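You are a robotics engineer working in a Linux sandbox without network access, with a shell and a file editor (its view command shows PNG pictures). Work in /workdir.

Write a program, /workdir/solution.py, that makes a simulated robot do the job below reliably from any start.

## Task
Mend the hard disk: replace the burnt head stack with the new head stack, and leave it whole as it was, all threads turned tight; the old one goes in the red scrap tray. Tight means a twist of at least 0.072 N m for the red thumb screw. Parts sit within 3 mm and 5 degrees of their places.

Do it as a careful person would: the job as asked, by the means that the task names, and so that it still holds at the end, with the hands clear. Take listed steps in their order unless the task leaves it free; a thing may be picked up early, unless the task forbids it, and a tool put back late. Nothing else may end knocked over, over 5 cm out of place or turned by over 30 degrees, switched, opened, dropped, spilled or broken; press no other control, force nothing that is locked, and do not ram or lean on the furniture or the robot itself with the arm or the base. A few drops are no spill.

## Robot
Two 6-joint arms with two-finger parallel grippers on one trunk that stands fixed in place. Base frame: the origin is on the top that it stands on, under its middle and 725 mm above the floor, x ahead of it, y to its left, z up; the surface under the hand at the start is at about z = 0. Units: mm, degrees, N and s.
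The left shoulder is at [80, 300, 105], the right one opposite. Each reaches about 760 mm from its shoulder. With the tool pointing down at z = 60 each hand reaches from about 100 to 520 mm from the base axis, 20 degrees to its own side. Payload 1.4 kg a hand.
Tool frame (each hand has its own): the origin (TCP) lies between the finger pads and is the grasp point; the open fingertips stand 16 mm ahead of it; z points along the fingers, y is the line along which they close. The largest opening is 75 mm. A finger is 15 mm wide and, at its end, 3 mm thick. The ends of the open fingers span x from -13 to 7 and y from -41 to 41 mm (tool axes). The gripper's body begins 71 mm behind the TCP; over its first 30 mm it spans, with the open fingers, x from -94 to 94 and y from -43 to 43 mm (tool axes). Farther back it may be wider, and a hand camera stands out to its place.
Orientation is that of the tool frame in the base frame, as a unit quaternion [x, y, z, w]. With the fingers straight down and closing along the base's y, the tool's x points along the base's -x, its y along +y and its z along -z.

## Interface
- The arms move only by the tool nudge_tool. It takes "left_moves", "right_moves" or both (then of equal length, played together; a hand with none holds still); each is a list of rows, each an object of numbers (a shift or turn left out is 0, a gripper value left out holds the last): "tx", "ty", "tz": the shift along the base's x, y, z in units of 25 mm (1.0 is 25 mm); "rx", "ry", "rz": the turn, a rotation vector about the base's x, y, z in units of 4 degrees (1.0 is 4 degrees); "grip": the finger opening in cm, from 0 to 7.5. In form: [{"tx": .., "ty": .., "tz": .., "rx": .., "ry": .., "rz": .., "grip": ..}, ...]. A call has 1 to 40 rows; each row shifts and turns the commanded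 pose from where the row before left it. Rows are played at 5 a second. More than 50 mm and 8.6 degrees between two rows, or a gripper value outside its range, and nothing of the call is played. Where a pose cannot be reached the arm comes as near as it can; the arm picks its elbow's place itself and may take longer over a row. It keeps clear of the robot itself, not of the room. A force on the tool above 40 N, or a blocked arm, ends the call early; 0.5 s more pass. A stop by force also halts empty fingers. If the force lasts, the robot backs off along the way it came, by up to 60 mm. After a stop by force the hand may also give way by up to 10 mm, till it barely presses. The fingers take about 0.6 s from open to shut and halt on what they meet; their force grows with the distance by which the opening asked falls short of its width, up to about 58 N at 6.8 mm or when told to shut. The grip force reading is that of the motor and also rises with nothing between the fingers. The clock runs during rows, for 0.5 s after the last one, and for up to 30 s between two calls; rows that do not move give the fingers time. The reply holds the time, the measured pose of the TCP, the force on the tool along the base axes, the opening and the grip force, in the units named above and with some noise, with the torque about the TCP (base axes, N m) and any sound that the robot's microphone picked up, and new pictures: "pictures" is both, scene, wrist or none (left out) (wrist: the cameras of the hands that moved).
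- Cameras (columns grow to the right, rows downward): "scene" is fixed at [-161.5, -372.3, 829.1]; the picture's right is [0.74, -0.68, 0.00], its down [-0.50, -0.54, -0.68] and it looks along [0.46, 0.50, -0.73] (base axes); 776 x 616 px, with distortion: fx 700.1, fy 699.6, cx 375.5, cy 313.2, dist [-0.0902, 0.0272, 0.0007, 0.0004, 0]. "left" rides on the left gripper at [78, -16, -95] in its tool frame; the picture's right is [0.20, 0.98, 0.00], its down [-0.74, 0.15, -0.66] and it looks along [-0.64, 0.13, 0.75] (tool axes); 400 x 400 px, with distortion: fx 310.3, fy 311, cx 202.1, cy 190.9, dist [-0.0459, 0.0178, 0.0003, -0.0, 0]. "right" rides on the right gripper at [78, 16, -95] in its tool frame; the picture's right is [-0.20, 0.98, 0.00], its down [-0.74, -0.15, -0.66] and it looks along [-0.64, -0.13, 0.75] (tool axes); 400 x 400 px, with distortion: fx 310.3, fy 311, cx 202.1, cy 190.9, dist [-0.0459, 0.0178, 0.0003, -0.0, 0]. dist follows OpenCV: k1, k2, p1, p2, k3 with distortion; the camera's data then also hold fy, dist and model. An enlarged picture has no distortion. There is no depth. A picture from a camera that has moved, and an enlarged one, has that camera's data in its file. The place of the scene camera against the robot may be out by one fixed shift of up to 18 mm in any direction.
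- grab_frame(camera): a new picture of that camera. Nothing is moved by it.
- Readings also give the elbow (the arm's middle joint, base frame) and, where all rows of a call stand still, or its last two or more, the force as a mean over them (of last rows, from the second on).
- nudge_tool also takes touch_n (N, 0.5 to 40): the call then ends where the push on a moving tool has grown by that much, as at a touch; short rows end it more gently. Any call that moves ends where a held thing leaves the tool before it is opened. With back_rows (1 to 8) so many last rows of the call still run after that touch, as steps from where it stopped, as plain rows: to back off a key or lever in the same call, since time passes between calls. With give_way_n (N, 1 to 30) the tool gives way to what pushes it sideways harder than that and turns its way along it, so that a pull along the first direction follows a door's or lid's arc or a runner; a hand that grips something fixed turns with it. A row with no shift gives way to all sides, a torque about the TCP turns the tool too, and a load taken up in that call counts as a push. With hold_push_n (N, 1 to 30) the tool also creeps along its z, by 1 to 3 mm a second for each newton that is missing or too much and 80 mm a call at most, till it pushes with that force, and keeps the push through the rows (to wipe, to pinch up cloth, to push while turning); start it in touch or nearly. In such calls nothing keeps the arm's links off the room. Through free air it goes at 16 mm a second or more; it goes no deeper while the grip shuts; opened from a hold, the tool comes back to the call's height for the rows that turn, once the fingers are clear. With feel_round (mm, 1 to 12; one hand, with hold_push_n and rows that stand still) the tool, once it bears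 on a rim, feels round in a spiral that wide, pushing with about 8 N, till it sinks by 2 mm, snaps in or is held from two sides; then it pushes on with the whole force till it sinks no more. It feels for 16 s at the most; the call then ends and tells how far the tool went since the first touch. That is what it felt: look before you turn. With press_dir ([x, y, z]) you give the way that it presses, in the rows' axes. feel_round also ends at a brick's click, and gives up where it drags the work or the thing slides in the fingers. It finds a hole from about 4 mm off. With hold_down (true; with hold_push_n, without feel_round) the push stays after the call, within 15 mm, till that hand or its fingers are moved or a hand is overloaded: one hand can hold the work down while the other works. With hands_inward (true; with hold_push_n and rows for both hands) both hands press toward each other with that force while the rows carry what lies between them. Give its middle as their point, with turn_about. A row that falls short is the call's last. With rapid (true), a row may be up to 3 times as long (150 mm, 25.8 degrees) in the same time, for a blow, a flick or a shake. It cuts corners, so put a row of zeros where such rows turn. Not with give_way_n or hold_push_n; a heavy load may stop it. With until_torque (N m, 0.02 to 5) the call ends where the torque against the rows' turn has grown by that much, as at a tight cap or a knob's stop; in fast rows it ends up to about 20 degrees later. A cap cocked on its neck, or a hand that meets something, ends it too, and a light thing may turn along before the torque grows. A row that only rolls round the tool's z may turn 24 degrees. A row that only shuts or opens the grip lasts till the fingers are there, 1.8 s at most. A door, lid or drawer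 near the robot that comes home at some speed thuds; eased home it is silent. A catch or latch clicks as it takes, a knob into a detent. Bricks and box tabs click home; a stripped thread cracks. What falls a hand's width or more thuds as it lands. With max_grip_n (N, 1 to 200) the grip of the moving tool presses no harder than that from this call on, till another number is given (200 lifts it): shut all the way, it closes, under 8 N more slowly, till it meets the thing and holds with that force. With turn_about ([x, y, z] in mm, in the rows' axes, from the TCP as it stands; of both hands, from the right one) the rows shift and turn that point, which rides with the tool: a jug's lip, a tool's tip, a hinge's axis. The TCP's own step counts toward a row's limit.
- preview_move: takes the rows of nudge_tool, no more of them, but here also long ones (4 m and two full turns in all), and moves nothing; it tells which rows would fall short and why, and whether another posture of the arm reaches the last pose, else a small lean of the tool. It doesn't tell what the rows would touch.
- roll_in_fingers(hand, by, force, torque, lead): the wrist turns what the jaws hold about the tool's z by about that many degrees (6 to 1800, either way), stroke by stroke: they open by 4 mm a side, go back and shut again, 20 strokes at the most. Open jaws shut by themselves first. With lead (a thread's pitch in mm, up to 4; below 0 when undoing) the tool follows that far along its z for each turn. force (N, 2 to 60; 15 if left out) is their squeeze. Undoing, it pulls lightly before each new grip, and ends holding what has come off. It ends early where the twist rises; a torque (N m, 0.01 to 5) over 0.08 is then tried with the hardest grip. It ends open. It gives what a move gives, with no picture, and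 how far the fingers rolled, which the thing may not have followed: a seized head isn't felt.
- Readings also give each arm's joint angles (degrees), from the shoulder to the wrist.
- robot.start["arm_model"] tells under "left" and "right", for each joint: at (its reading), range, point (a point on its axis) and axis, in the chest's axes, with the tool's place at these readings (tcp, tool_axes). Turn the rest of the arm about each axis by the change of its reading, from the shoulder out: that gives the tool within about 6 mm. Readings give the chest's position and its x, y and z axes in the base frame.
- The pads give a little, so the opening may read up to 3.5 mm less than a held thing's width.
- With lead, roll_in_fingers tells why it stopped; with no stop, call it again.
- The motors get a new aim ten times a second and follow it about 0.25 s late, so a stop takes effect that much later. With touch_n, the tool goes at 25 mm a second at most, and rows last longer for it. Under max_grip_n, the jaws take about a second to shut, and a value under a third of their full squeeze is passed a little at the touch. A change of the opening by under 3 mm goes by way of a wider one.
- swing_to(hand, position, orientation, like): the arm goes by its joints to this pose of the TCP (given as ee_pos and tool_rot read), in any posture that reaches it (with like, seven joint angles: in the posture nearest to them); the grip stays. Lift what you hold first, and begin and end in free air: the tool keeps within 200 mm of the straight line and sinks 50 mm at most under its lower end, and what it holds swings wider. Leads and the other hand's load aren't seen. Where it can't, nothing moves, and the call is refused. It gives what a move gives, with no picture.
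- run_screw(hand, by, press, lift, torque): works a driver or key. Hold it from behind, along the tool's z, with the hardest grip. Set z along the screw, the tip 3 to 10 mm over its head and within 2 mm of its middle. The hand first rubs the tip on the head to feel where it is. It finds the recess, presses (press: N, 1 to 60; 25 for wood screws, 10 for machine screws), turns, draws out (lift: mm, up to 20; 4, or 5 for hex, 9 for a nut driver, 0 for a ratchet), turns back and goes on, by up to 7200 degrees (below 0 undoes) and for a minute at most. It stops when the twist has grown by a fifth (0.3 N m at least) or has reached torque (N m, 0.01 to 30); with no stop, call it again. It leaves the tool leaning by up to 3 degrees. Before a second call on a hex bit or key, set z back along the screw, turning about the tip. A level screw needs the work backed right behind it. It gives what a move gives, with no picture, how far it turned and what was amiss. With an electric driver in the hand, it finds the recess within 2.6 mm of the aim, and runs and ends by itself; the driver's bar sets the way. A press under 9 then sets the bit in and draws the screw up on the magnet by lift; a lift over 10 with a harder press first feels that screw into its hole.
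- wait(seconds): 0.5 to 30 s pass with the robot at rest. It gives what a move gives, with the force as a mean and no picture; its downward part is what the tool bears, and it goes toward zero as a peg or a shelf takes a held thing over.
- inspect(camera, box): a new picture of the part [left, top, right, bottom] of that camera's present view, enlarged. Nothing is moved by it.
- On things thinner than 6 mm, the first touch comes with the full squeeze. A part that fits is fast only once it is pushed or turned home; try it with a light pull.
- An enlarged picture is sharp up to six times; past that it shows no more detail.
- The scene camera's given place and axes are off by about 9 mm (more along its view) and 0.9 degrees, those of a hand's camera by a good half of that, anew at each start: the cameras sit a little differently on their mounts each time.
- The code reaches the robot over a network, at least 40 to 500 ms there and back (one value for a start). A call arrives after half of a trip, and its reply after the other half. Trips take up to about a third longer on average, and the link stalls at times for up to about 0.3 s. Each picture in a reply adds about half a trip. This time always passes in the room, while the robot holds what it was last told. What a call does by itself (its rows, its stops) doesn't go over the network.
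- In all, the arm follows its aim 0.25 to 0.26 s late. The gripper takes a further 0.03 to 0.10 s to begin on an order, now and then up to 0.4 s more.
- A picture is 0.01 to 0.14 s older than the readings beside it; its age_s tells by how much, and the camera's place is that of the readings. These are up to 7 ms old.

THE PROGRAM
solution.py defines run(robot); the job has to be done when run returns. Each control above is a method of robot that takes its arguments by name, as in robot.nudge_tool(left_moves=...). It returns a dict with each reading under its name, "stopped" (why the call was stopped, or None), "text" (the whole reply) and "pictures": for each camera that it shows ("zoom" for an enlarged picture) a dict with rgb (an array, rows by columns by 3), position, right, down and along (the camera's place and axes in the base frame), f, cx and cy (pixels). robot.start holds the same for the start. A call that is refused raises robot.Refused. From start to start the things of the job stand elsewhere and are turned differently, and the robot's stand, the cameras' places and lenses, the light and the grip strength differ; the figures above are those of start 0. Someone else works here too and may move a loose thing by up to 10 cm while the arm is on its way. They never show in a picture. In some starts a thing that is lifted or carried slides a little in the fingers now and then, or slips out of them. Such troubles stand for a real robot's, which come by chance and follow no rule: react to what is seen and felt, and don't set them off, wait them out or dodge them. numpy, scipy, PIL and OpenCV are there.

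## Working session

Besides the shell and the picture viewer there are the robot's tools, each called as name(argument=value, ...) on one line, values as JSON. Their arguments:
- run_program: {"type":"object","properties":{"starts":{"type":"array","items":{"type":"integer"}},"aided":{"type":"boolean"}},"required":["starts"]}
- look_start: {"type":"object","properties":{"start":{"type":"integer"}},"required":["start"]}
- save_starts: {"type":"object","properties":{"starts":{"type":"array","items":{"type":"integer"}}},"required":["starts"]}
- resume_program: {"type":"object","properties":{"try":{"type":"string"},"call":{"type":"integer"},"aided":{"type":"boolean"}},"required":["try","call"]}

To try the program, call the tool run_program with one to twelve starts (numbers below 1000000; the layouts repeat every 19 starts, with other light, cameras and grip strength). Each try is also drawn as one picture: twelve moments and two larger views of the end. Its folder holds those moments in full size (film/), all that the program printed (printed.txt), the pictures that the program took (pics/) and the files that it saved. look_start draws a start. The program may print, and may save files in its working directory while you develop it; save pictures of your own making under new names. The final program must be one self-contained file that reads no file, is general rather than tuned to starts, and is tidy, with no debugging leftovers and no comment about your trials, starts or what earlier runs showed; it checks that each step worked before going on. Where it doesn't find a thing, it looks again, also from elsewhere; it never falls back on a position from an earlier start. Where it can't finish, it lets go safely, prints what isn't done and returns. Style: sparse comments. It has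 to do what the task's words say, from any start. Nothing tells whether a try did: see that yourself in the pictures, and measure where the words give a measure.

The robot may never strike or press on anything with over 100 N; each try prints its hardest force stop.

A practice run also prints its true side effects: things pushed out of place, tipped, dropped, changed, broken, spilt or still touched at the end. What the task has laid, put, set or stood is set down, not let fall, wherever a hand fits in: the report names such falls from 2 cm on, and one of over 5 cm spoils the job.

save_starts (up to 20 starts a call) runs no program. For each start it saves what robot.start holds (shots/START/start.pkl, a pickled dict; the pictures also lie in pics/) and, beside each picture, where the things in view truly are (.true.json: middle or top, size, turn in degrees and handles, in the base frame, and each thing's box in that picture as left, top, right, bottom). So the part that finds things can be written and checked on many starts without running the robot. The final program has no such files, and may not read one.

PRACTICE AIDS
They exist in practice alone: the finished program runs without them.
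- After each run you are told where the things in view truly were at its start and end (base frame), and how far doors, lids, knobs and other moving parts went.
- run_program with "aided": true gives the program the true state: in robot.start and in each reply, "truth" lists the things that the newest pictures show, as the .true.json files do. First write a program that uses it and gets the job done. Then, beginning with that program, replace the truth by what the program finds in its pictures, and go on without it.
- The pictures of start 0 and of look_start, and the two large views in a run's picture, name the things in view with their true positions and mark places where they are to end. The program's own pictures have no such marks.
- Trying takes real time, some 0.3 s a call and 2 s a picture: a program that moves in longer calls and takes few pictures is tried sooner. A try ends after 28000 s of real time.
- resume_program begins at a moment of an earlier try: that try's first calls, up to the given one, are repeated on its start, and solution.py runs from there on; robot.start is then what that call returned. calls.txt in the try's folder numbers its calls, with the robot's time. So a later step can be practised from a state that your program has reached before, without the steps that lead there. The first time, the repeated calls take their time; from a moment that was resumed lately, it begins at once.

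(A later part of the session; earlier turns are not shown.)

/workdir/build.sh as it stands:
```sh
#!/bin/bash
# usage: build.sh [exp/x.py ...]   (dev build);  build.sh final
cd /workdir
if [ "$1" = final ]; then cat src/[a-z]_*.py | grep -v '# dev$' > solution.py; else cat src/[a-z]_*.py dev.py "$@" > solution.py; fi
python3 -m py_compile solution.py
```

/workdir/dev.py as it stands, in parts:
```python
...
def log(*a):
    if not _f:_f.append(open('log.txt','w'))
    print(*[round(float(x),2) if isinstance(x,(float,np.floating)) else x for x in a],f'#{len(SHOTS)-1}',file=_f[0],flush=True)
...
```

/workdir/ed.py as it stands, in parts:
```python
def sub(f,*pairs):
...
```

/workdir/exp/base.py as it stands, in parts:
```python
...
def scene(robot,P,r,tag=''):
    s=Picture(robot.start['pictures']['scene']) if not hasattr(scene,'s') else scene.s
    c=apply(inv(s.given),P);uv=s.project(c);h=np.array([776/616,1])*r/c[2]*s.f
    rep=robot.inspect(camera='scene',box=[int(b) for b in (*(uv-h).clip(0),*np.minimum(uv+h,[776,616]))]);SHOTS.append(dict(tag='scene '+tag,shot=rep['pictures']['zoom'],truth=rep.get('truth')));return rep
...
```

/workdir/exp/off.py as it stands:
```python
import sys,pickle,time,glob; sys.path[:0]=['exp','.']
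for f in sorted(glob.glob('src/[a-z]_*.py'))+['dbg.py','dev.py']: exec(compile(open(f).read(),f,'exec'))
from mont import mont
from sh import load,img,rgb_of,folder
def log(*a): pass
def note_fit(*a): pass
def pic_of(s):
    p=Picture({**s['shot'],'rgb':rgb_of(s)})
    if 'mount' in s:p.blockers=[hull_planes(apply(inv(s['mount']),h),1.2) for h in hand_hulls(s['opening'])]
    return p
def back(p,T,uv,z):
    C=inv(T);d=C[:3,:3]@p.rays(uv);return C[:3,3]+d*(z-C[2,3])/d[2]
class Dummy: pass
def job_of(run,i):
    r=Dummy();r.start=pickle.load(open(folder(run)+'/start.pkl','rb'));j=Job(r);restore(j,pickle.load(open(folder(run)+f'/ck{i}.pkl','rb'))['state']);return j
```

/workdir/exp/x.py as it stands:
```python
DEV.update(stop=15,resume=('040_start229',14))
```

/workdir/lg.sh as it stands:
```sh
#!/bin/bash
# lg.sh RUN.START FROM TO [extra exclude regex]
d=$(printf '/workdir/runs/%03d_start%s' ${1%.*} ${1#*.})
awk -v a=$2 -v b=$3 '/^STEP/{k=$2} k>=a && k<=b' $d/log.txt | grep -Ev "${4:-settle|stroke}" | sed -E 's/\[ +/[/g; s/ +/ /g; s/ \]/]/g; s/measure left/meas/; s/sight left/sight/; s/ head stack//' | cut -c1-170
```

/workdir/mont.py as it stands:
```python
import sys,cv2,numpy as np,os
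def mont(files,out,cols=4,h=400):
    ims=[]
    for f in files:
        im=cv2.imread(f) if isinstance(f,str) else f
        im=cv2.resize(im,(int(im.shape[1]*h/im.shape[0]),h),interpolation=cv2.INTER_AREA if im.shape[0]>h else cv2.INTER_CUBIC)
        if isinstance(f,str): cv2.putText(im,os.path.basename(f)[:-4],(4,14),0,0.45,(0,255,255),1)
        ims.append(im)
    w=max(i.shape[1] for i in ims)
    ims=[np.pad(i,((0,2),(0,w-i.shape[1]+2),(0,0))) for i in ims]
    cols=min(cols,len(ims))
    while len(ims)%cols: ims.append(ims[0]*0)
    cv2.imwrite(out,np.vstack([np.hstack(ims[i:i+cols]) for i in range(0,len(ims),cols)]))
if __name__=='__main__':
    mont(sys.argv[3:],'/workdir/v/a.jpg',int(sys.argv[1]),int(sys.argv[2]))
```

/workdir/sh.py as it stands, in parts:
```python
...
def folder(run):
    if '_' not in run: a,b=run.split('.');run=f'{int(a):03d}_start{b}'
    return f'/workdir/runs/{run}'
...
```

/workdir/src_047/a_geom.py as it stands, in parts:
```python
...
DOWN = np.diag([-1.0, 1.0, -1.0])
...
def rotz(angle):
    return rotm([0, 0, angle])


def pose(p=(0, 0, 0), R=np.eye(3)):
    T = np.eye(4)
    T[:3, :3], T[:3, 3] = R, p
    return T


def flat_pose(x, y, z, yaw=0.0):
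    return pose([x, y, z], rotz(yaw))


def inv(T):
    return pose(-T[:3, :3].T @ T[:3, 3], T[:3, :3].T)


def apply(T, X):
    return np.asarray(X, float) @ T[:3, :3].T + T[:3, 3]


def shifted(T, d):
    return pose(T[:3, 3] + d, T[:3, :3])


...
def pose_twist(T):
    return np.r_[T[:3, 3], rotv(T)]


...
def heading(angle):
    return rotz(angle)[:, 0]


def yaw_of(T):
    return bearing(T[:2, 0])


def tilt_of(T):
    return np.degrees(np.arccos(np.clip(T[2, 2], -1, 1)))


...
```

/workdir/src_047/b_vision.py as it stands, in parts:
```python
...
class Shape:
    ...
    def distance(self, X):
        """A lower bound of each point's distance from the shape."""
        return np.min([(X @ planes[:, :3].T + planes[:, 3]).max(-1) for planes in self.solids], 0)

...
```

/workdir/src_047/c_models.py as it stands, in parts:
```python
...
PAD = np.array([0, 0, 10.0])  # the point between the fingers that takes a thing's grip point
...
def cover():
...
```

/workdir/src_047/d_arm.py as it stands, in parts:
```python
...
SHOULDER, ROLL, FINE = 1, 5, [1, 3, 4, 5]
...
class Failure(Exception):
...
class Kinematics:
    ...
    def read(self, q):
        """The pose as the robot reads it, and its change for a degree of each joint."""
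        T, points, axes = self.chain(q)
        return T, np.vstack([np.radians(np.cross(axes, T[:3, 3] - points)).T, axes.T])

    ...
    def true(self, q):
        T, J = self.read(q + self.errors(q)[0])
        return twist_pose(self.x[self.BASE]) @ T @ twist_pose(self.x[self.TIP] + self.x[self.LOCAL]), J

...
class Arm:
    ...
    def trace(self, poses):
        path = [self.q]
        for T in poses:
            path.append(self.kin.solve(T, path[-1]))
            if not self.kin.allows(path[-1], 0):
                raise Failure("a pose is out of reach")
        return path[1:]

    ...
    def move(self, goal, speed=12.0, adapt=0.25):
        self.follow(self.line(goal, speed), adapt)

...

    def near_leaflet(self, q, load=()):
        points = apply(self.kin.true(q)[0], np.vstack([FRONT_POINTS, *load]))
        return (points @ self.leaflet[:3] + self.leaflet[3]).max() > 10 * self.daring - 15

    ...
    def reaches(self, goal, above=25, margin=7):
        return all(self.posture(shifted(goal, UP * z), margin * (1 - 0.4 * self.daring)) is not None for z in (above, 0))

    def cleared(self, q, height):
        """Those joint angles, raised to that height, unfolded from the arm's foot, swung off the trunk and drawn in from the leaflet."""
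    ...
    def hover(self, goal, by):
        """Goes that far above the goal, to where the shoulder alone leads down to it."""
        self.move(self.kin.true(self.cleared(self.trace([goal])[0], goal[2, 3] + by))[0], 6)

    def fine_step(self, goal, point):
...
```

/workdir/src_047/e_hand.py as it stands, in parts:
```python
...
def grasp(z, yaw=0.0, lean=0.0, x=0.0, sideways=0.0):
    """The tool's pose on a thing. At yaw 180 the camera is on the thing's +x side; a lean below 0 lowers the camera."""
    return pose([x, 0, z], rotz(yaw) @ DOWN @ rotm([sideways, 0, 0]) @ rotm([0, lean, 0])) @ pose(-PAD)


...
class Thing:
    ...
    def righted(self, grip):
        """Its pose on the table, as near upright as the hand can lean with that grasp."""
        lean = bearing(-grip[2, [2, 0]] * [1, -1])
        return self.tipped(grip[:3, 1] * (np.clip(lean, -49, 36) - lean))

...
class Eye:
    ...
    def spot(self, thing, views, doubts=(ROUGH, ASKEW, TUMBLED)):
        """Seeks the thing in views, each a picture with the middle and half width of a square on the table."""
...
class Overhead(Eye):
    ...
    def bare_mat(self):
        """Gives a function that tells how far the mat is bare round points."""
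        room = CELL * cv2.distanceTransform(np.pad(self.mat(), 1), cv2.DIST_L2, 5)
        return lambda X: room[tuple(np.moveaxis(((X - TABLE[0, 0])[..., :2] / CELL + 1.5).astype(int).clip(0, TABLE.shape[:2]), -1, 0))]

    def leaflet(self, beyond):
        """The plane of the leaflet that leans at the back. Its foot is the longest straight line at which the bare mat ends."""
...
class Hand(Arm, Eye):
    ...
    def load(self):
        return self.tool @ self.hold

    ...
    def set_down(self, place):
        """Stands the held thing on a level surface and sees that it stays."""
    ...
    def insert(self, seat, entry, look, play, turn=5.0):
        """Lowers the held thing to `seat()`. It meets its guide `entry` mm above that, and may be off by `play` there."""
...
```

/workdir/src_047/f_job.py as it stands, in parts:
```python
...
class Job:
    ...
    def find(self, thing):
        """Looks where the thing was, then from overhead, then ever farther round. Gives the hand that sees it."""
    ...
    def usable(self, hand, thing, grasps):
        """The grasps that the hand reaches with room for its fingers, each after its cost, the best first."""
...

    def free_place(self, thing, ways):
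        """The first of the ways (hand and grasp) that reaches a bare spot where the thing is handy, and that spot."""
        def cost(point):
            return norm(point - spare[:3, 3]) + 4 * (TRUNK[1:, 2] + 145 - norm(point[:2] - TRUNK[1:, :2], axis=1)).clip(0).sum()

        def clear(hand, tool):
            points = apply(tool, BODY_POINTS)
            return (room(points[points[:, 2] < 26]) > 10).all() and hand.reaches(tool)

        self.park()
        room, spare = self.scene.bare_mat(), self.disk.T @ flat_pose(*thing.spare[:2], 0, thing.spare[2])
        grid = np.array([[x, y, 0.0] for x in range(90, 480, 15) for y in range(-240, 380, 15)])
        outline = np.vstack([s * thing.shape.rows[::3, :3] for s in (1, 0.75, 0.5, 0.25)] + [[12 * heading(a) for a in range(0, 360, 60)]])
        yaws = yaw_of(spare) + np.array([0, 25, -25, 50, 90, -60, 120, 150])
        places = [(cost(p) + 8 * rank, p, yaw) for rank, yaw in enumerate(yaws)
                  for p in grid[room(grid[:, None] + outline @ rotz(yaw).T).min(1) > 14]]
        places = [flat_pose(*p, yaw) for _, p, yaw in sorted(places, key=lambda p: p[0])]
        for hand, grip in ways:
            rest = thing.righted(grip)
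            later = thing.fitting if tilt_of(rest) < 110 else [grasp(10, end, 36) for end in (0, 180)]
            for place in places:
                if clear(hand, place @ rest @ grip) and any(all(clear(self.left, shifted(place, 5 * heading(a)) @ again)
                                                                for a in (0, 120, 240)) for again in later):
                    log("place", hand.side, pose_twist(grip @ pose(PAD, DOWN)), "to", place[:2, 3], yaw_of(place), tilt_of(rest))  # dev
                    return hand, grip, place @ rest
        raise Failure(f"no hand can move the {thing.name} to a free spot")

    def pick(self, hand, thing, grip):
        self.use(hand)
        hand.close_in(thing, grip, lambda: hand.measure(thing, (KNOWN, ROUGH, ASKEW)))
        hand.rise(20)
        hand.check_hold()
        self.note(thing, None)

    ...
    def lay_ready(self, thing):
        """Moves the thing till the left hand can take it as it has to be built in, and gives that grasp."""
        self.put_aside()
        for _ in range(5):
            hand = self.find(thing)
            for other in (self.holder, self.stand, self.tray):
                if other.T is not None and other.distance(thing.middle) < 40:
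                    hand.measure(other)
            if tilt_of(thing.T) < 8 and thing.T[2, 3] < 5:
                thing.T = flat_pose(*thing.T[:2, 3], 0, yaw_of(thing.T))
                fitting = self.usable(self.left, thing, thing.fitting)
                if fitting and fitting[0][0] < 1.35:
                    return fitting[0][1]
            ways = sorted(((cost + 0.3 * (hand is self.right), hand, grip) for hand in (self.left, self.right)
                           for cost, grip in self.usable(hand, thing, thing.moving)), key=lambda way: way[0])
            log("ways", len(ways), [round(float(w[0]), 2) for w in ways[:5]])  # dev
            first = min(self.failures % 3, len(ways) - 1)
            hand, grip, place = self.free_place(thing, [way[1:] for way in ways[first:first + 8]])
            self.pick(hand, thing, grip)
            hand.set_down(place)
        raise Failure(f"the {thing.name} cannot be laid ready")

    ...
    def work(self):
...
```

View /workdir/v/a.jpg

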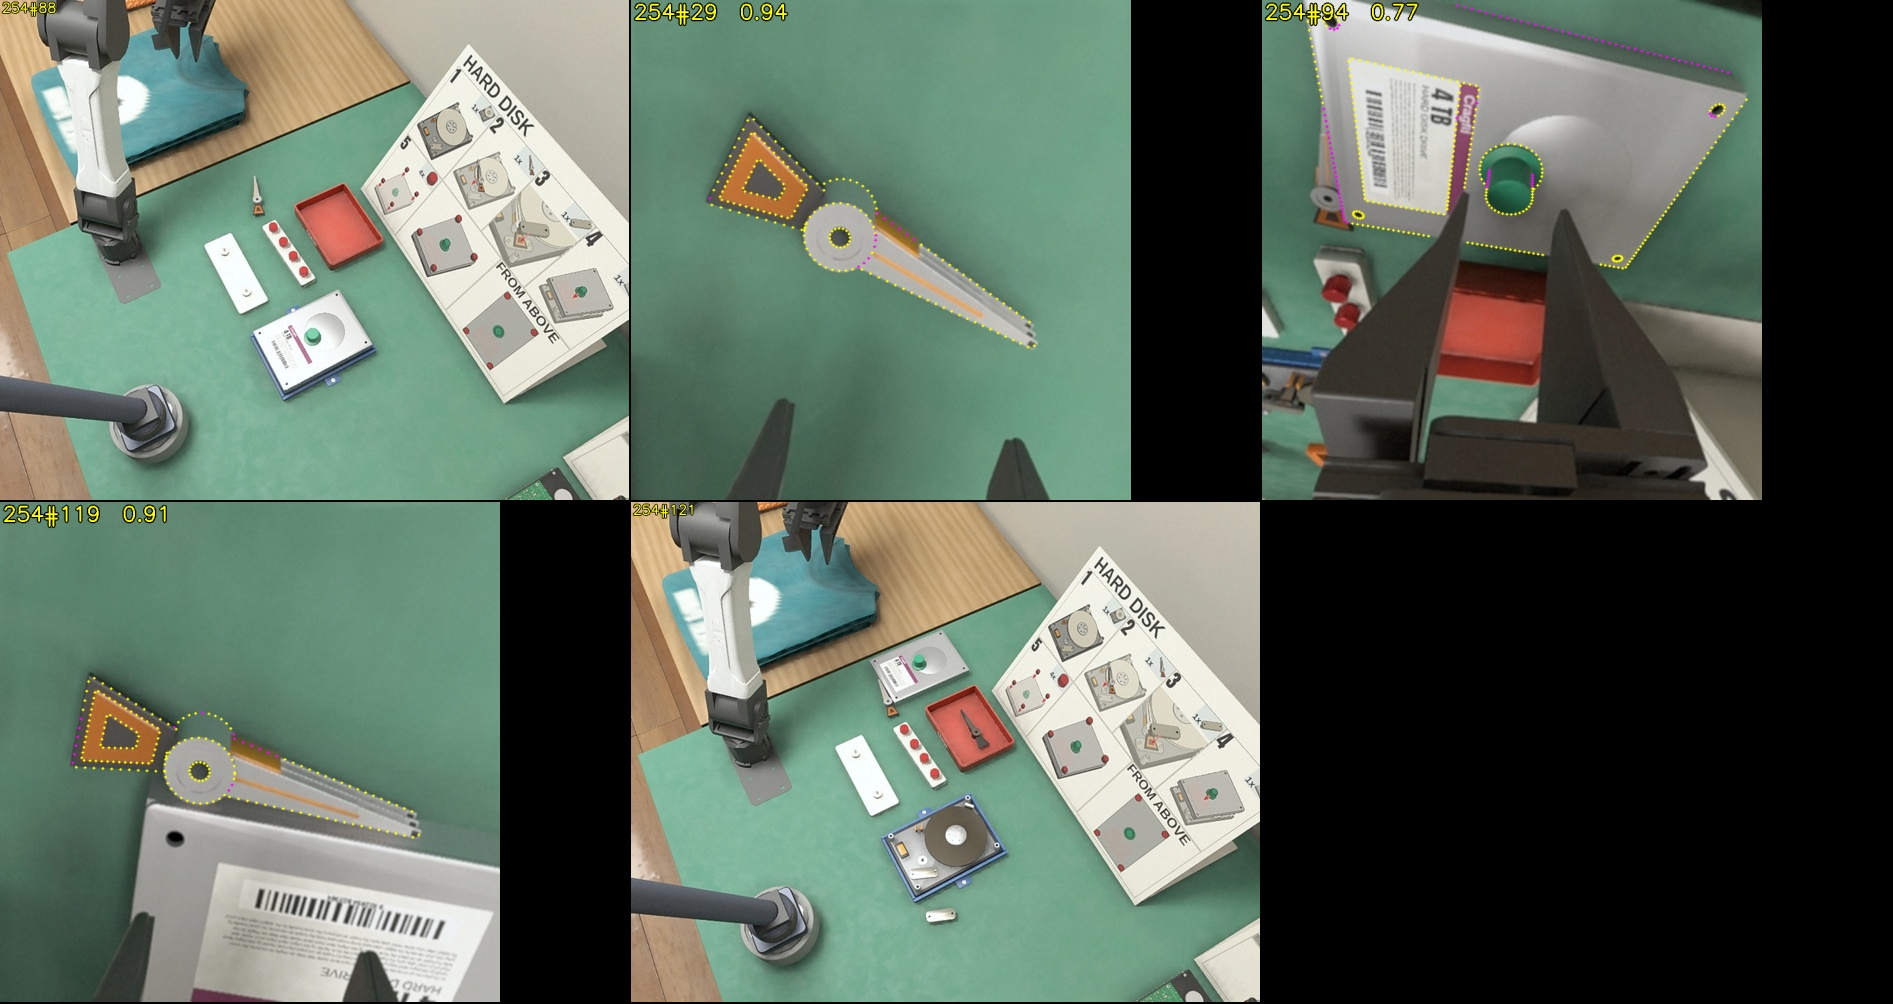

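```bash
cd /workdir && cat > exp/t_254.py <<'E'
exec(open('exp/off.py').read())
j=job_of('047_start254',7); h=j.left
print('disk',j.disk.T[:3,3],yaw_of(j.disk.T),'foot',h.foot,'leaflet',h.leaflet)
spare=j.disk.T@flat_pose(0,-135,0,0)
print(spare[:3,3])
for gi,g in enumerate(j.cover.fitting):
  for yaw in (0,25,-25,50,90):
    print('grip',gi,'yaw',yaw)
    for y in range(-105,-200,-15):
        print(y,''.join('#' if h.reaches(flat_pose(x,y,0,yaw_of(spare)+yaw)@g) else '.' for x in range(90,480,15)))
E
python3 exp/t_254.py; for s in 236 237 238 239 240 241 242 245 247 248 253; do ./lg.sh 47.$s 7 7 | grep -E "^place|down" | tr '\n' ' ' ; echo; done; grep -h " down" runs/047_*/log.txt | awk '{print}' | sed 's/[][]//g' | awk '{if ($2*$2+$3*$3>25) print}'
```

```text
disk [265.53  16.19   0.  ] 0.049561011301442984 foot [ 60.1 299.9  64.3] leaflet [   1.     -0.02   -0.55 -471.67]
[ 265.65 -118.81    0.  ]
grip 0 yaw 0
-105 ############..............
-120 ..########................
-135 ....###...................
-150 ..........................
-165 ..........................
-180 ..........................
-195 ..........................
grip 0 yaw 25
-105 ############..............
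-120 .#########................
-135 ...####...................
-150 ..........................
-165 ..........................
-180 ..........................
-195 ..........................
grip 0 yaw -25
-105 ###########...............
-120 .########.................
-135 ...###....................
-150 ..........................
-165 ..........................
-180 ..........................
-195 ..........................
grip 0 yaw 50
-105 ############..............
-120 ##########................
-135 ######....................
-150 ..........................
-165 ..........................
-180 ..........................
-195 ..........................
grip 0 yaw 90
-105 ###########...............
-120 ########..................
-135 ###.......................
-150 ..........................
-165 ..........................
-180 ..........................
-195 ..........................
grip 1 yaw 0
-105 ###################.......
-120 ##################........
-135 ..###############.........
-150 ....###########...........
-165 .....########.............
-180 ......#####...............
-195 ......###.................
grip 1 yaw 25
-105 ...#################......
-120 ..#################.......
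-135 ..################........
-150 ...#############..........
-165 ....##########............
-180 ....########..............
-195 .....#####................
grip 1 yaw -25
-105 #################.........
-120 ################..........
-135 .#############............
-150 ...##########.............
-165 .....######...............
-180 ......###.................
-195 ..........................
grip 1 yaw 50
-105 ....################......
-120 ...################.......
-135 ..###############.........
-150 .###############..........
-165 ..############............
-180 ...########...............
-195 ....###...................
grip 1 yaw 90
-105 #################.........
-120 ###############...........
-135 ############..............
-150 ..........................
-165 ..........................
-180 ..........................
-195 ..........................
place left [0. 0. 27.5 -6.28 -6.28 -89.84] to [315. -45.] -1.03 0.0 #184  down [-0.4 1.19 -1.92] #189 
place left [0. 0. 27.5 -6.28 -6.28 -89.84] to [315. -105.] 0.43 0.0 #81  down [-0.88 1.54 -2.17] #86 
place left [0. 0. 27.5 -6.28 -6.28 -89.84] to [255. -135.] 0.08 0.0 #89  down [-0.62 0.88 -1.13] #94 
place left [0. 0. 27.5 -6.28 -6.28 -89.84] to [315. -105.] -0.18 0.0 #87  down [0.07 0.11 -2.26] #92 
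place left [0. 0. 27.5 -6.28 -6.28 -89.84] to [270. -90.] 0.97 0.0 #88  down [-0.02 0.12 -1.4] #93 
place left [0. 0. 27.5 -6.28 -6.28 -89.84] to [420. 0.] 90.14 0.0 #89  down [0.01 0.91 -2.] #94 
place left [0. 0. 27.5 -6.28 -6.28 -89.84] to [345. -60.] 0.6 0.0 #79  down [-1.07 -0.32 -1.6] #84 
place left [0. 0. 27.5 -6.28 -6.28 -89.84] to [210. -135.] -25.97 0.0 #88  down [0.13 0.78 -2.04] #93 
place left [0. 0. 27.5 -6.28 -6.28 -89.84] to [375. 285.] -0.76 0.0 #89  down [-0.28 -0.59 -0.58] #94 
place left [0. 0. 27.5 -6.28 -6.28 -89.84] to [300. 315.] -0.93 0.0 #90  down [0.29 -0.45 -0.68] #95 
place left [0. 0. 27.5 -6.28 -6.28 -89.84] to [225. -135.] -0.18 0.0 #87  down [0.59 0.48 -2.18] #92 
  down -31.64  -2.27   0.43 #93
```

```bash
cd /workdir && cat ed.py && cat > /tmp/e.py <<'E'
import sys; sys.path.insert(0,'/workdir')
from ed import sub
sub('d_', '''        self.move(self.kin.true(self.cleared(self.trace([goal])[0], goal[2, 3] + by))[0], 6)
''','''        q = self.trace([goal])[0]
        q[SHOULDER] += by / self.kin.true(q)[1][2, SHOULDER]
        self.move(self.kin.true(q)[0], 6)
''')
sub('f_', '''    def free_place(self, thing, ways):
''','''    def ways(self, thing):
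        """The hands and grasps with which the thing can be moved, the best first."""
        rated = [(cost + 0.3 * (hand is self.right), hand, grip) for hand in (self.left, self.right)
                 for cost, grip in self.usable(hand, thing, thing.moving)]
        return [way[1:] for way in sorted(rated, key=lambda way: way[0])]

    def loose_besides(self, thing):
        return [other for other in (self.cover, self.magnet, self.new) if other is not thing and other.T is not None and not other.host]

    def free_place(self, thing, ways):
''',
'''        def clear(hand, tool):
''','''        def room(points):
            parts = [other.shape.distance(apply(inv(other.T), points)) - 16 for other in self.loose_besides(thing)]
            return np.min([bare(points), -self.left.past_leaflet(points) - 5, *parts], 0)

        def clear(hand, tool):
''',
'''        room, spare = self.scene.bare_mat(),''','''        bare, spare = self.scene.bare_mat(),''',
('''            ways = sorted(((cost + 0.3''','''            hand.set_down(place)
        raise Failure(f"the {thing.name} cannot be laid ready")'''),
'''            moved, ways = thing, self.ways(thing)
            for other in self.loose_besides(thing):
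                if not ways and other.distance(thing.middle) < 40:
                    self.find(other)
                    moved, ways = other, self.ways(other)
            log("ways", moved.name, len(ways))  # dev
            first = min(self.failures % 3, len(ways) - 1)
            hand, grip, place = self.free_place(moved, ways[first:first + 8])
            self.pick(hand, moved, grip)
''',
'''"""Moves the thing till the left hand can take it as it has to be built in, and gives that grasp."""''',
'''"""Moves the thing, or what hems it in, till the left hand can take it as it has to be built in. Gives that grasp."""''')
sub('d_','''    def near_leaflet(self, q, load=()):
''','''    def past_leaflet(self, points):
        return points @ self.leaflet[:3] + self.leaflet[3]

    def near_leaflet(self, q, load=()):
''','''        return (points @ self.leaflet[:3] + self.leaflet[3]).max() > 10''','''        return self.past_leaflet(points).max() > 10''')
E
python3 /tmp/e.py; diff -r src_047 src
```

```text
def sub(f,*pairs):
    p='/workdir/src/'+f if not f.startswith('/') else f
    import glob;p=glob.glob(p+'*')[0];s=open(p).read()
    for a,b in zip(pairs[::2],pairs[1::2]):
        if isinstance(a,tuple):
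            i=s.index(a[0]);j=s.index(a[1],i+1) if a[1] else len(s);s=s[:i]+b+s[j:]
        else:
            assert s.count(a)==1,(s.count(a),a);s=s.replace(a,b)
    open(p,'w').write(s)
diff -r src_047/d_arm.py src/d_arm.py
221a222,224
>     def past_leaflet(self, points):
>         return points @ self.leaflet[:3] + self.leaflet[3]
> 
224c227
<         return (points @ self.leaflet[:3] + self.leaflet[3]).max() > 10 * self.daring - 15
---
>         return self.past_leaflet(points).max() > 10 * self.daring - 15
296c299,301
<         self.move(self.kin.true(self.cleared(self.trace([goal])[0], goal[2, 3] + by))[0], 6)
---
>         q = self.trace([goal])[0]
>         q[SHOULDER] += by / self.kin.true(q)[1][2, SHOULDER]
>         self.move(self.kin.true(q)[0], 6)
diff -r src_047/f_job.py src/f_job.py
167a168,176
>     def ways(self, thing):
>         """The hands and grasps with which the thing can be moved, the best first."""
>         rated = [(cost + 0.3 * (hand is self.right), hand, grip) for hand in (self.left, self.right)
>                  for cost, grip in self.usable(hand, thing, thing.moving)]
>         return [way[1:] for way in sorted(rated, key=lambda way: way[0])]
> 
>     def loose_besides(self, thing):
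>         return [other for other in (self.cover, self.magnet, self.new) if other is not thing and other.T is not None and not other.host]
> 
172a182,185
>         def room(points):
>             parts = [other.shape.distance(apply(inv(other.T), points)) - 16 for other in self.loose_besides(thing)]
>             return np.min([bare(points), -self.left.past_leaflet(points) - 5, *parts], 0)
> 
178c191
<         room, spare = self.scene.bare_mat(), self.disk.T @ flat_pose(*thing.spare[:2], 0, thing.spare[2])
---
>         bare, spare = self.scene.bare_mat(), self.disk.T @ flat_pose(*thing.spare[:2], 0, thing.spare[2])
208c221
<         """Moves the thing till the left hand can take it as it has to be built in, and gives that grasp."""
---
>         """Moves the thing, or what hems it in, till the left hand can take it as it has to be built in. Gives that grasp."""
220,222c233,238
<             ways = sorted(((cost + 0.3 * (hand is self.right), hand, grip) for hand in (self.left, self.right)
<                            for cost, grip in self.usable(hand, thing, thing.moving)), key=lambda way: way[0])
<             log("ways", len(ways), [round(float(w[0]), 2) for w in ways[:5]])  # dev
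---
>             moved, ways = thing, self.ways(thing)
>             for other in self.loose_besides(thing):
>                 if not ways and other.distance(thing.middle) < 40:
>                     self.find(other)
>                     moved, ways = other, self.ways(other)
>             log("ways", moved.name, len(ways))  # dev
224,225c240,241
<             hand, grip, place = self.free_place(thing, [way[1:] for way in ways[first:first + 8]])
<             self.pick(hand, thing, grip)
---
>             hand, grip, place = self.free_place(moved, ways[first:first + 8])
>             self.pick(hand, moved, grip)
```

```bash
cd /workdir && cat > exp/t_place.py <<'E'
exec(open('exp/off.py').read())
import re
def log(*a):
    if a[0]=='place': print('   ',*a[2:])
runs=sys.argv[1:]
for run in runs:
    L=open(folder(run)+'/log.txt').read().split('\n');S=load(run)['shots']
    for i,name in ((7,'cover'),(8,'magnet')):
        k=[n for n,l in enumerate(L) if l.startswith(f'STEP {i} ')]
        if not k: continue
        line=next(l for l in L[k[0]:] if l.startswith('place'));n=int(line.split('#')[-1])
        j=job_of(run,i);j.park=lambda:None;j.scene.picture=lambda box=None:pic_of(S[n]);t=getattr(j,name)
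        print(run,' '.join(line.split())[10:]);t0=time.time()
        j.free_place(t,[(j.left,g) for g in t.fitting]);print('      ',round(time.time()-t0,1))
E
python3 exp/t_place.py $(cd runs; ls -d 047_*)
```

```text
047_start236  [ 0. 0. 27.5 -6.28 -6.28 -89.84] to [315. -45.] -1.03 0.0 #184
    [  0.     0.    27.5   -6.28  -6.28 -89.84] to [315. -45.] -1.0288716649472165 0.0
       6.4
047_start236  [ 1.13 -0. 10.23 42.02 -0. 175.03] to [210. 30.] 67.97 0.0 #191
    [  1.13  -0.    10.23  42.02  -0.   175.03] to [195.  15.] 42.97112833505278 0.0
       5.6
047_start237  [ 0. 0. 27.5 -6.28 -6.28 -89.84] to [ 315. -105.] 0.43 0.0 #81
    [  0.     0.    27.5   -6.28  -6.28 -89.84] to [ 315. -105.] 0.4293641361093586 0.0
       5.1
047_start237  [ 1.13 -0. 10.23 42.02 -0. 175.03] to [195. 90.] 69.43 0.0 #88
    [  1.13  -0.    10.23  42.02  -0.   175.03] to [195.  90.] 69.42936413610936 0.0
       5.4
047_start238  [ 0. 0. 27.5 -6.28 -6.28 -89.84] to [ 255. -135.] 0.08 0.0 #89
    [  0.     0.    27.5   -6.28  -6.28 -89.84] to [ 255. -135.] 0.08244082737735159 0.0
       5.8
047_start238  [ 1.13 -0. 10.23 42.02 -0. 175.03] to [375. -90.] 69.08 0.0 #96
    [  1.13  -0.    10.23  42.02  -0.   175.03] to [390.  60.] 69.08244082737734 0.0
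       4.9
047_start239  [ 0. 0. 27.5 -6.28 -6.28 -89.84] to [ 315. -105.] -0.18 0.0 #87
    [  0.     0.    27.5   -6.28  -6.28 -89.84] to [ 315. -105.] -0.18051191595468208 0.0
       4.7
047_start239  [ 1.13 -0. 10.23 42.02 -0. 175.03] to [195. 45.] 68.82 0.0 #94
    [  1.13  -0.    10.23  42.02  -0.   175.03] to [195.  15.] 68.8194880840453 0.0
       4.8
047_start240  [ 0. 0. 27.5 -6.28 -6.28 -89.84] to [270. -90.] 0.97 0.0 #88
    [  0.     0.    27.5   -6.28  -6.28 -89.84] to [270. -90.] 0.9657588399105199 0.0
       6.8
047_start240  [ 1.13 -0. 10.23 42.02 -0. 175.03] to [150. 75.] 44.97 0.0 #95
    [  1.13  -0.    10.23  42.02  -0.   175.03] to [150.  75.] 44.96575883991052 0.0
       6.5
047_start241  [ 0. 0. 27.5 -6.28 -6.28 -89.84] to [420. 0.] 90.14 0.0 #89
    [  0.     0.    27.5   -6.28  -6.28 -89.84] to [300. 315.] 0.13889192042286053 0.0
       6.4
047_start241  [ 1.13 -0. 10.23 42.02 -0. 175.03] to [ 225. -135.] 69.14 0.0 #96
    [  1.13  -0.    10.23  42.02  -0.   175.03] to [300. -90.] 69.13889192042286 0.0
       5.4
047_start242  [ 0. 0. 27.5 -6.28 -6.28 -89.84] to [345. -60.] 0.6 0.0 #79
    [  0.     0.    27.5   -6.28  -6.28 -89.84] to [360. -45.] 0.5992457092617015 0.0
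       5.1
047_start242  [ 1.13 -0. 10.23 42.02 -0. 175.03] to [225. 0.] 69.6 0.0 #86
    [  1.13  -0.    10.23  42.02  -0.   175.03] to [210.   0.] 69.5992457092617 0.0
       5.7
047_start245  [ 0. 0. 27.5 -6.28 -6.28 -89.84] to [ 210. -135.] -25.97 0.0 #88
    [  0.     0.    27.5   -6.28  -6.28 -89.84] to [ 210. -135.] -25.966411984299388 0.0
       7.9
047_start245  [ 1.13 -0. 10.23 42.02 -0. 175.03] to [330. -90.] 68.03 0.0 #95
    [  1.13  -0.    10.23  42.02  -0.   175.03] to [330. -90.] 68.03358801570062 0.0
       6.1
047_start247  [ 0. 0. 27.5 -6.28 -6.28 -89.84] to [375. 285.] -0.76 0.0 #89
    [  0.     0.    27.5   -6.28  -6.28 -89.84] to [375. 285.] -0.7579270943398394 0.0
       6.7
047_start247  [ 1.13 -0. 10.23 42.02 -0. 175.03] to [ 255. -105.] 68.24 0.0 #96
    [  1.13  -0.    10.23  42.02  -0.   175.03] to [ 300. -105.] 93.24207290566015 0.0
       6.8
047_start248  [ 0. 0. 27.5 -6.28 -6.28 -89.84] to [300. 315.] -0.93 0.0 #90
    [  0.     0.    27.5   -6.28  -6.28 -89.84] to [300. 315.] -0.9278710063154317 0.0
       7.2
047_start248  [ 1.13 -0. 10.23 42.02 -0. 175.03] to [210. -75.] 68.07 0.0 #97
    [  1.13  -0.    10.23  42.02  -0.   175.03] to [210. -75.] 68.07212899368456 0.0
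       6.2
047_start253  [ 0. 0. 27.5 -6.28 -6.28 -89.84] to [ 225. -135.] -0.18 0.0 #87
    [  0.     0.    27.5   -6.28  -6.28 -89.84] to [ 225. -135.] -0.17839301094110263 0.0
       6.8
047_start253  [ 1.13 -0. 10.23 42.02 -0. 175.03] to [330. -60.] 68.82 0.0 #94
    [  1.13  -0.    10.23  42.02  -0.   175.03] to [360. -90.] 68.82160698905889 0.0
       6.2
047_start254  [ 0. 0. 27.5 -6.28 -6.28 -89.84] to [420. 330.] 0.05 0.0 #88
    [  0.     0.    27.5   -6.28  -6.28 -89.84] to [120.  75.] 90.04956101130145 0.0
       7.5
047_start254  [ 1.13 -0. 10.23 42.02 -0. 175.03] to [210. -75.] 69.05 0.0 #95
    [  1.13  -0.    10.23  42.02  -0.   175.03] to [210. -75.] 69.04956101130144 0.0
       5.7
```

```bash
cd /workdir && grep -H "^place left" runs/03[1-9]*/log.txt runs/04*/log.txt | tr -s ' ' | grep "27.5" | sed 's/.log.txt:place left//' | awk '{print}' | cut -c6-120 | sort -t'[' -k2 | awk -F'to' '{print}' | grep -v "to \[ *[23][0-9][0-9]\. -[0-9]*\.\] -\?[0-2]\.[0-9]* " 
```

```text
040_start234 [ 0. 0. 27.5 -6.28 -6.28 -89.84] to [ 120. -135.] -24.51 0.0 #111
047_start245 [ 0. 0. 27.5 -6.28 -6.28 -89.84] to [ 210. -135.] -25.97 0.0 #88
040_start229 [ 0. 0. 27.5 -6.28 -6.28 -89.84] to [ 240. -135.] -25.08 0.0 #89
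036_start212 [ 0. 0. 27.5 -6.28 -6.28 -89.84] to [180. -90.] 24.33 #77
040_start231 [ 0. 0. 27.5 -6.28 -6.28 -89.84] to [210. -90.] -60.13 0.0 #80
031_start203 [ 0. 0. 27.5 -6.28 -6.28 -89.84] to [255. 315.] 0.81 #88
047_start248 [ 0. 0. 27.5 -6.28 -6.28 -89.84] to [300. 315.] -0.93 0.0 #90
040_start235 [ 0. 0. 27.5 -6.28 -6.28 -89.84] to [300. 330.] -0.41 0.0 #90
031_start200 [ 0. 0. 27.5 -6.28 -6.28 -89.84] to [360. 315.] 0.46 #87
047_start247 [ 0. 0. 27.5 -6.28 -6.28 -89.84] to [375. 285.] -0.76 0.0 #89
036_start216 [ 0. 0. 27.5 -6.28 -6.28 -89.84] to [390. 330.] 0.59 #151
047_start241 [ 0. 0. 27.5 -6.28 -6.28 -89.84] to [420. 0.] 90.14 0.0 #89
047_start254 [ 0. 0. 27.5 -6.28 -6.28 -89.84] to [420. 330.] 0.05 0.0 #88
```

```bash
cd /workdir && grep -H "^place left" runs/0*/log.txt | tr -s ' ' | grep "27.5 -15" | sed 's/.log.txt:place left//' | cut -c6-120; grep -H "^place left" runs/0*/log.txt | tr -s ' ' | grep -c "27.5"
```

```text
66
```

```bash
cd /workdir && cat > /tmp/e.py <<'E'
import sys; sys.path.insert(0,'/workdir')
from ed import sub
sub('f_', ('''        places = [(cost(p) + 8 * rank, p, yaw)''','''        raise Failure(f"no hand can move the'''),
'''        places = [(cost(p) + 8 * rank, flat_pose(*p, yaw)) for rank, yaw in enumerate(yaws)
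                  for p in grid[room(grid[:, None] + outline @ rotz(yaw).T).min(1) > 14]]
        options = [(price + 150 * rank, place, *way) for rank, way in enumerate(ways) for price, place in places]
        for _, place, hand, grip in sorted(options, key=lambda option: option[0]):
            rest = thing.righted(grip)
            later = thing.fitting if tilt_of(rest) < 110 else [grasp(10, end, 36) for end in (0, 180)]
            if clear(hand, place @ rest @ grip) and any(all(clear(self.left, shifted(place, 5 * heading(a)) @ again)
                                                            for a in (0, 120, 240)) for again in later):
                log("place", hand.side, pose_twist(grip @ pose(PAD, DOWN)), "to", place[:2, 3], yaw_of(place), tilt_of(rest))  # dev
                return hand, grip, place @ rest
''','''"""The first of the ways (hand and grasp) that reaches a bare spot where the thing is handy, and that spot."""''',
'''"""One of the ways (hand and grasp, the best first) that reaches a bare spot where the thing is handy, and that spot."""''')
E
python3 /tmp/e.py; python3 exp/t_place.py 047_start254 047_start241 047_start247 047_start248 040_start234 040_start231 040_start235
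cat > exp/x_lean.py <<'E'

def main(job):
    job.cover.fitting.reverse(); job.work()
E
./build.sh exp/x_lean.py
```

```text
047_start254  [ 0. 0. 27.5 -6.28 -6.28 -89.84] to [420. 330.] 0.05 0.0 #88
    [  0.     0.    27.5  -15.69 -15.69 -89.  ] to [ 270. -120.] 0.049561011301442984 0.0
       7.4
047_start254  [ 1.13 -0. 10.23 42.02 -0. 175.03] to [210. -75.] 69.05 0.0 #95
    [  1.13  -0.    10.23  42.02  -0.   175.03] to [210. -75.] 69.04956101130144 0.0
       5.6
047_start241  [ 0. 0. 27.5 -6.28 -6.28 -89.84] to [420. 0.] 90.14 0.0 #89
    [  0.     0.    27.5  -15.69 -15.69 -89.  ] to [ 285. -180.] 25.13889192042286 0.0
       5.6
047_start241  [ 1.13 -0. 10.23 42.02 -0. 175.03] to [ 225. -135.] 69.14 0.0 #96
    [  1.13  -0.    10.23  42.02  -0.   175.03] to [300. -90.] 69.13889192042286 0.0
       5.0
047_start247  [ 0. 0. 27.5 -6.28 -6.28 -89.84] to [375. 285.] -0.76 0.0 #89
    [  0.     0.    27.5  -15.69 -15.69 -89.  ] to [ 360. -150.] 24.242072905660162 0.0
       6.0
047_start247  [ 1.13 -0. 10.23 42.02 -0. 175.03] to [ 255. -105.] 68.24 0.0 #96
    [  1.13  -0.    10.23  42.02  -0.   175.03] to [ 300. -105.] 93.24207290566015 0.0
       6.0
047_start248  [ 0. 0. 27.5 -6.28 -6.28 -89.84] to [300. 315.] -0.93 0.0 #90
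    [  0.     0.    27.5  -15.69 -15.69 -89.  ] to [ 315. -150.] -0.9278710063154317 0.0
       6.8
047_start248  [ 1.13 -0. 10.23 42.02 -0. 175.03] to [210. -75.] 68.07 0.0 #97
    [  1.13  -0.    10.23  42.02  -0.   175.03] to [210. -75.] 68.07212899368456 0.0
       6.4
040_start234  [ 0. 0. 27.5 -6.28 -6.28 -89.84] to [ 120. -135.] -24.51 0.0 #111
    [  0.     0.    27.5   -6.28  -6.28 -89.84] to [465. 285.] 120.48686722129584 0.0
       6.0
040_start234  [ 1.13 -0. 10.23 42.02 -0. 175.03] to [270. -90.] 69.49 0.0 #118
    [  1.13  -0.    10.23  42.02  -0.   175.03] to [285. -90.] 69.48686722129584 0.0
       5.6
040_start231  [ 0. 0. 27.5 -6.28 -6.28 -89.84] to [210. -90.] -60.13 0.0 #80
    [  0.     0.    27.5   -6.28  -6.28 -89.84] to [180. -90.] -60.13358875417098 0.0
       6.0
040_start231  [ 1.13 -0. 10.23 42.02 -0. 175.03] to [285. 0.] 68.87 0.0 #87
    [  1.13  -0.    10.23  42.02  -0.   175.03] to [300.  15.] 68.86641124582901 0.0
       5.8
040_start235  [ 0. 0. 27.5 -6.28 -6.28 -89.84] to [300. 330.] -0.41 0.0 #90
    [  0.     0.    27.5  -15.69 -15.69 -89.  ] to [ 270. -120.] -0.41158034060418824 0.0
       6.8
040_start235  [ 1.13 -0. 10.23 42.02 -0. 175.03] to [210. -75.] 68.59 0.0 #97
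    [  1.13  -0.    10.23  42.02  -0.   175.03] to [210. -75.] 68.58841965939581 0.0
       5.6
```

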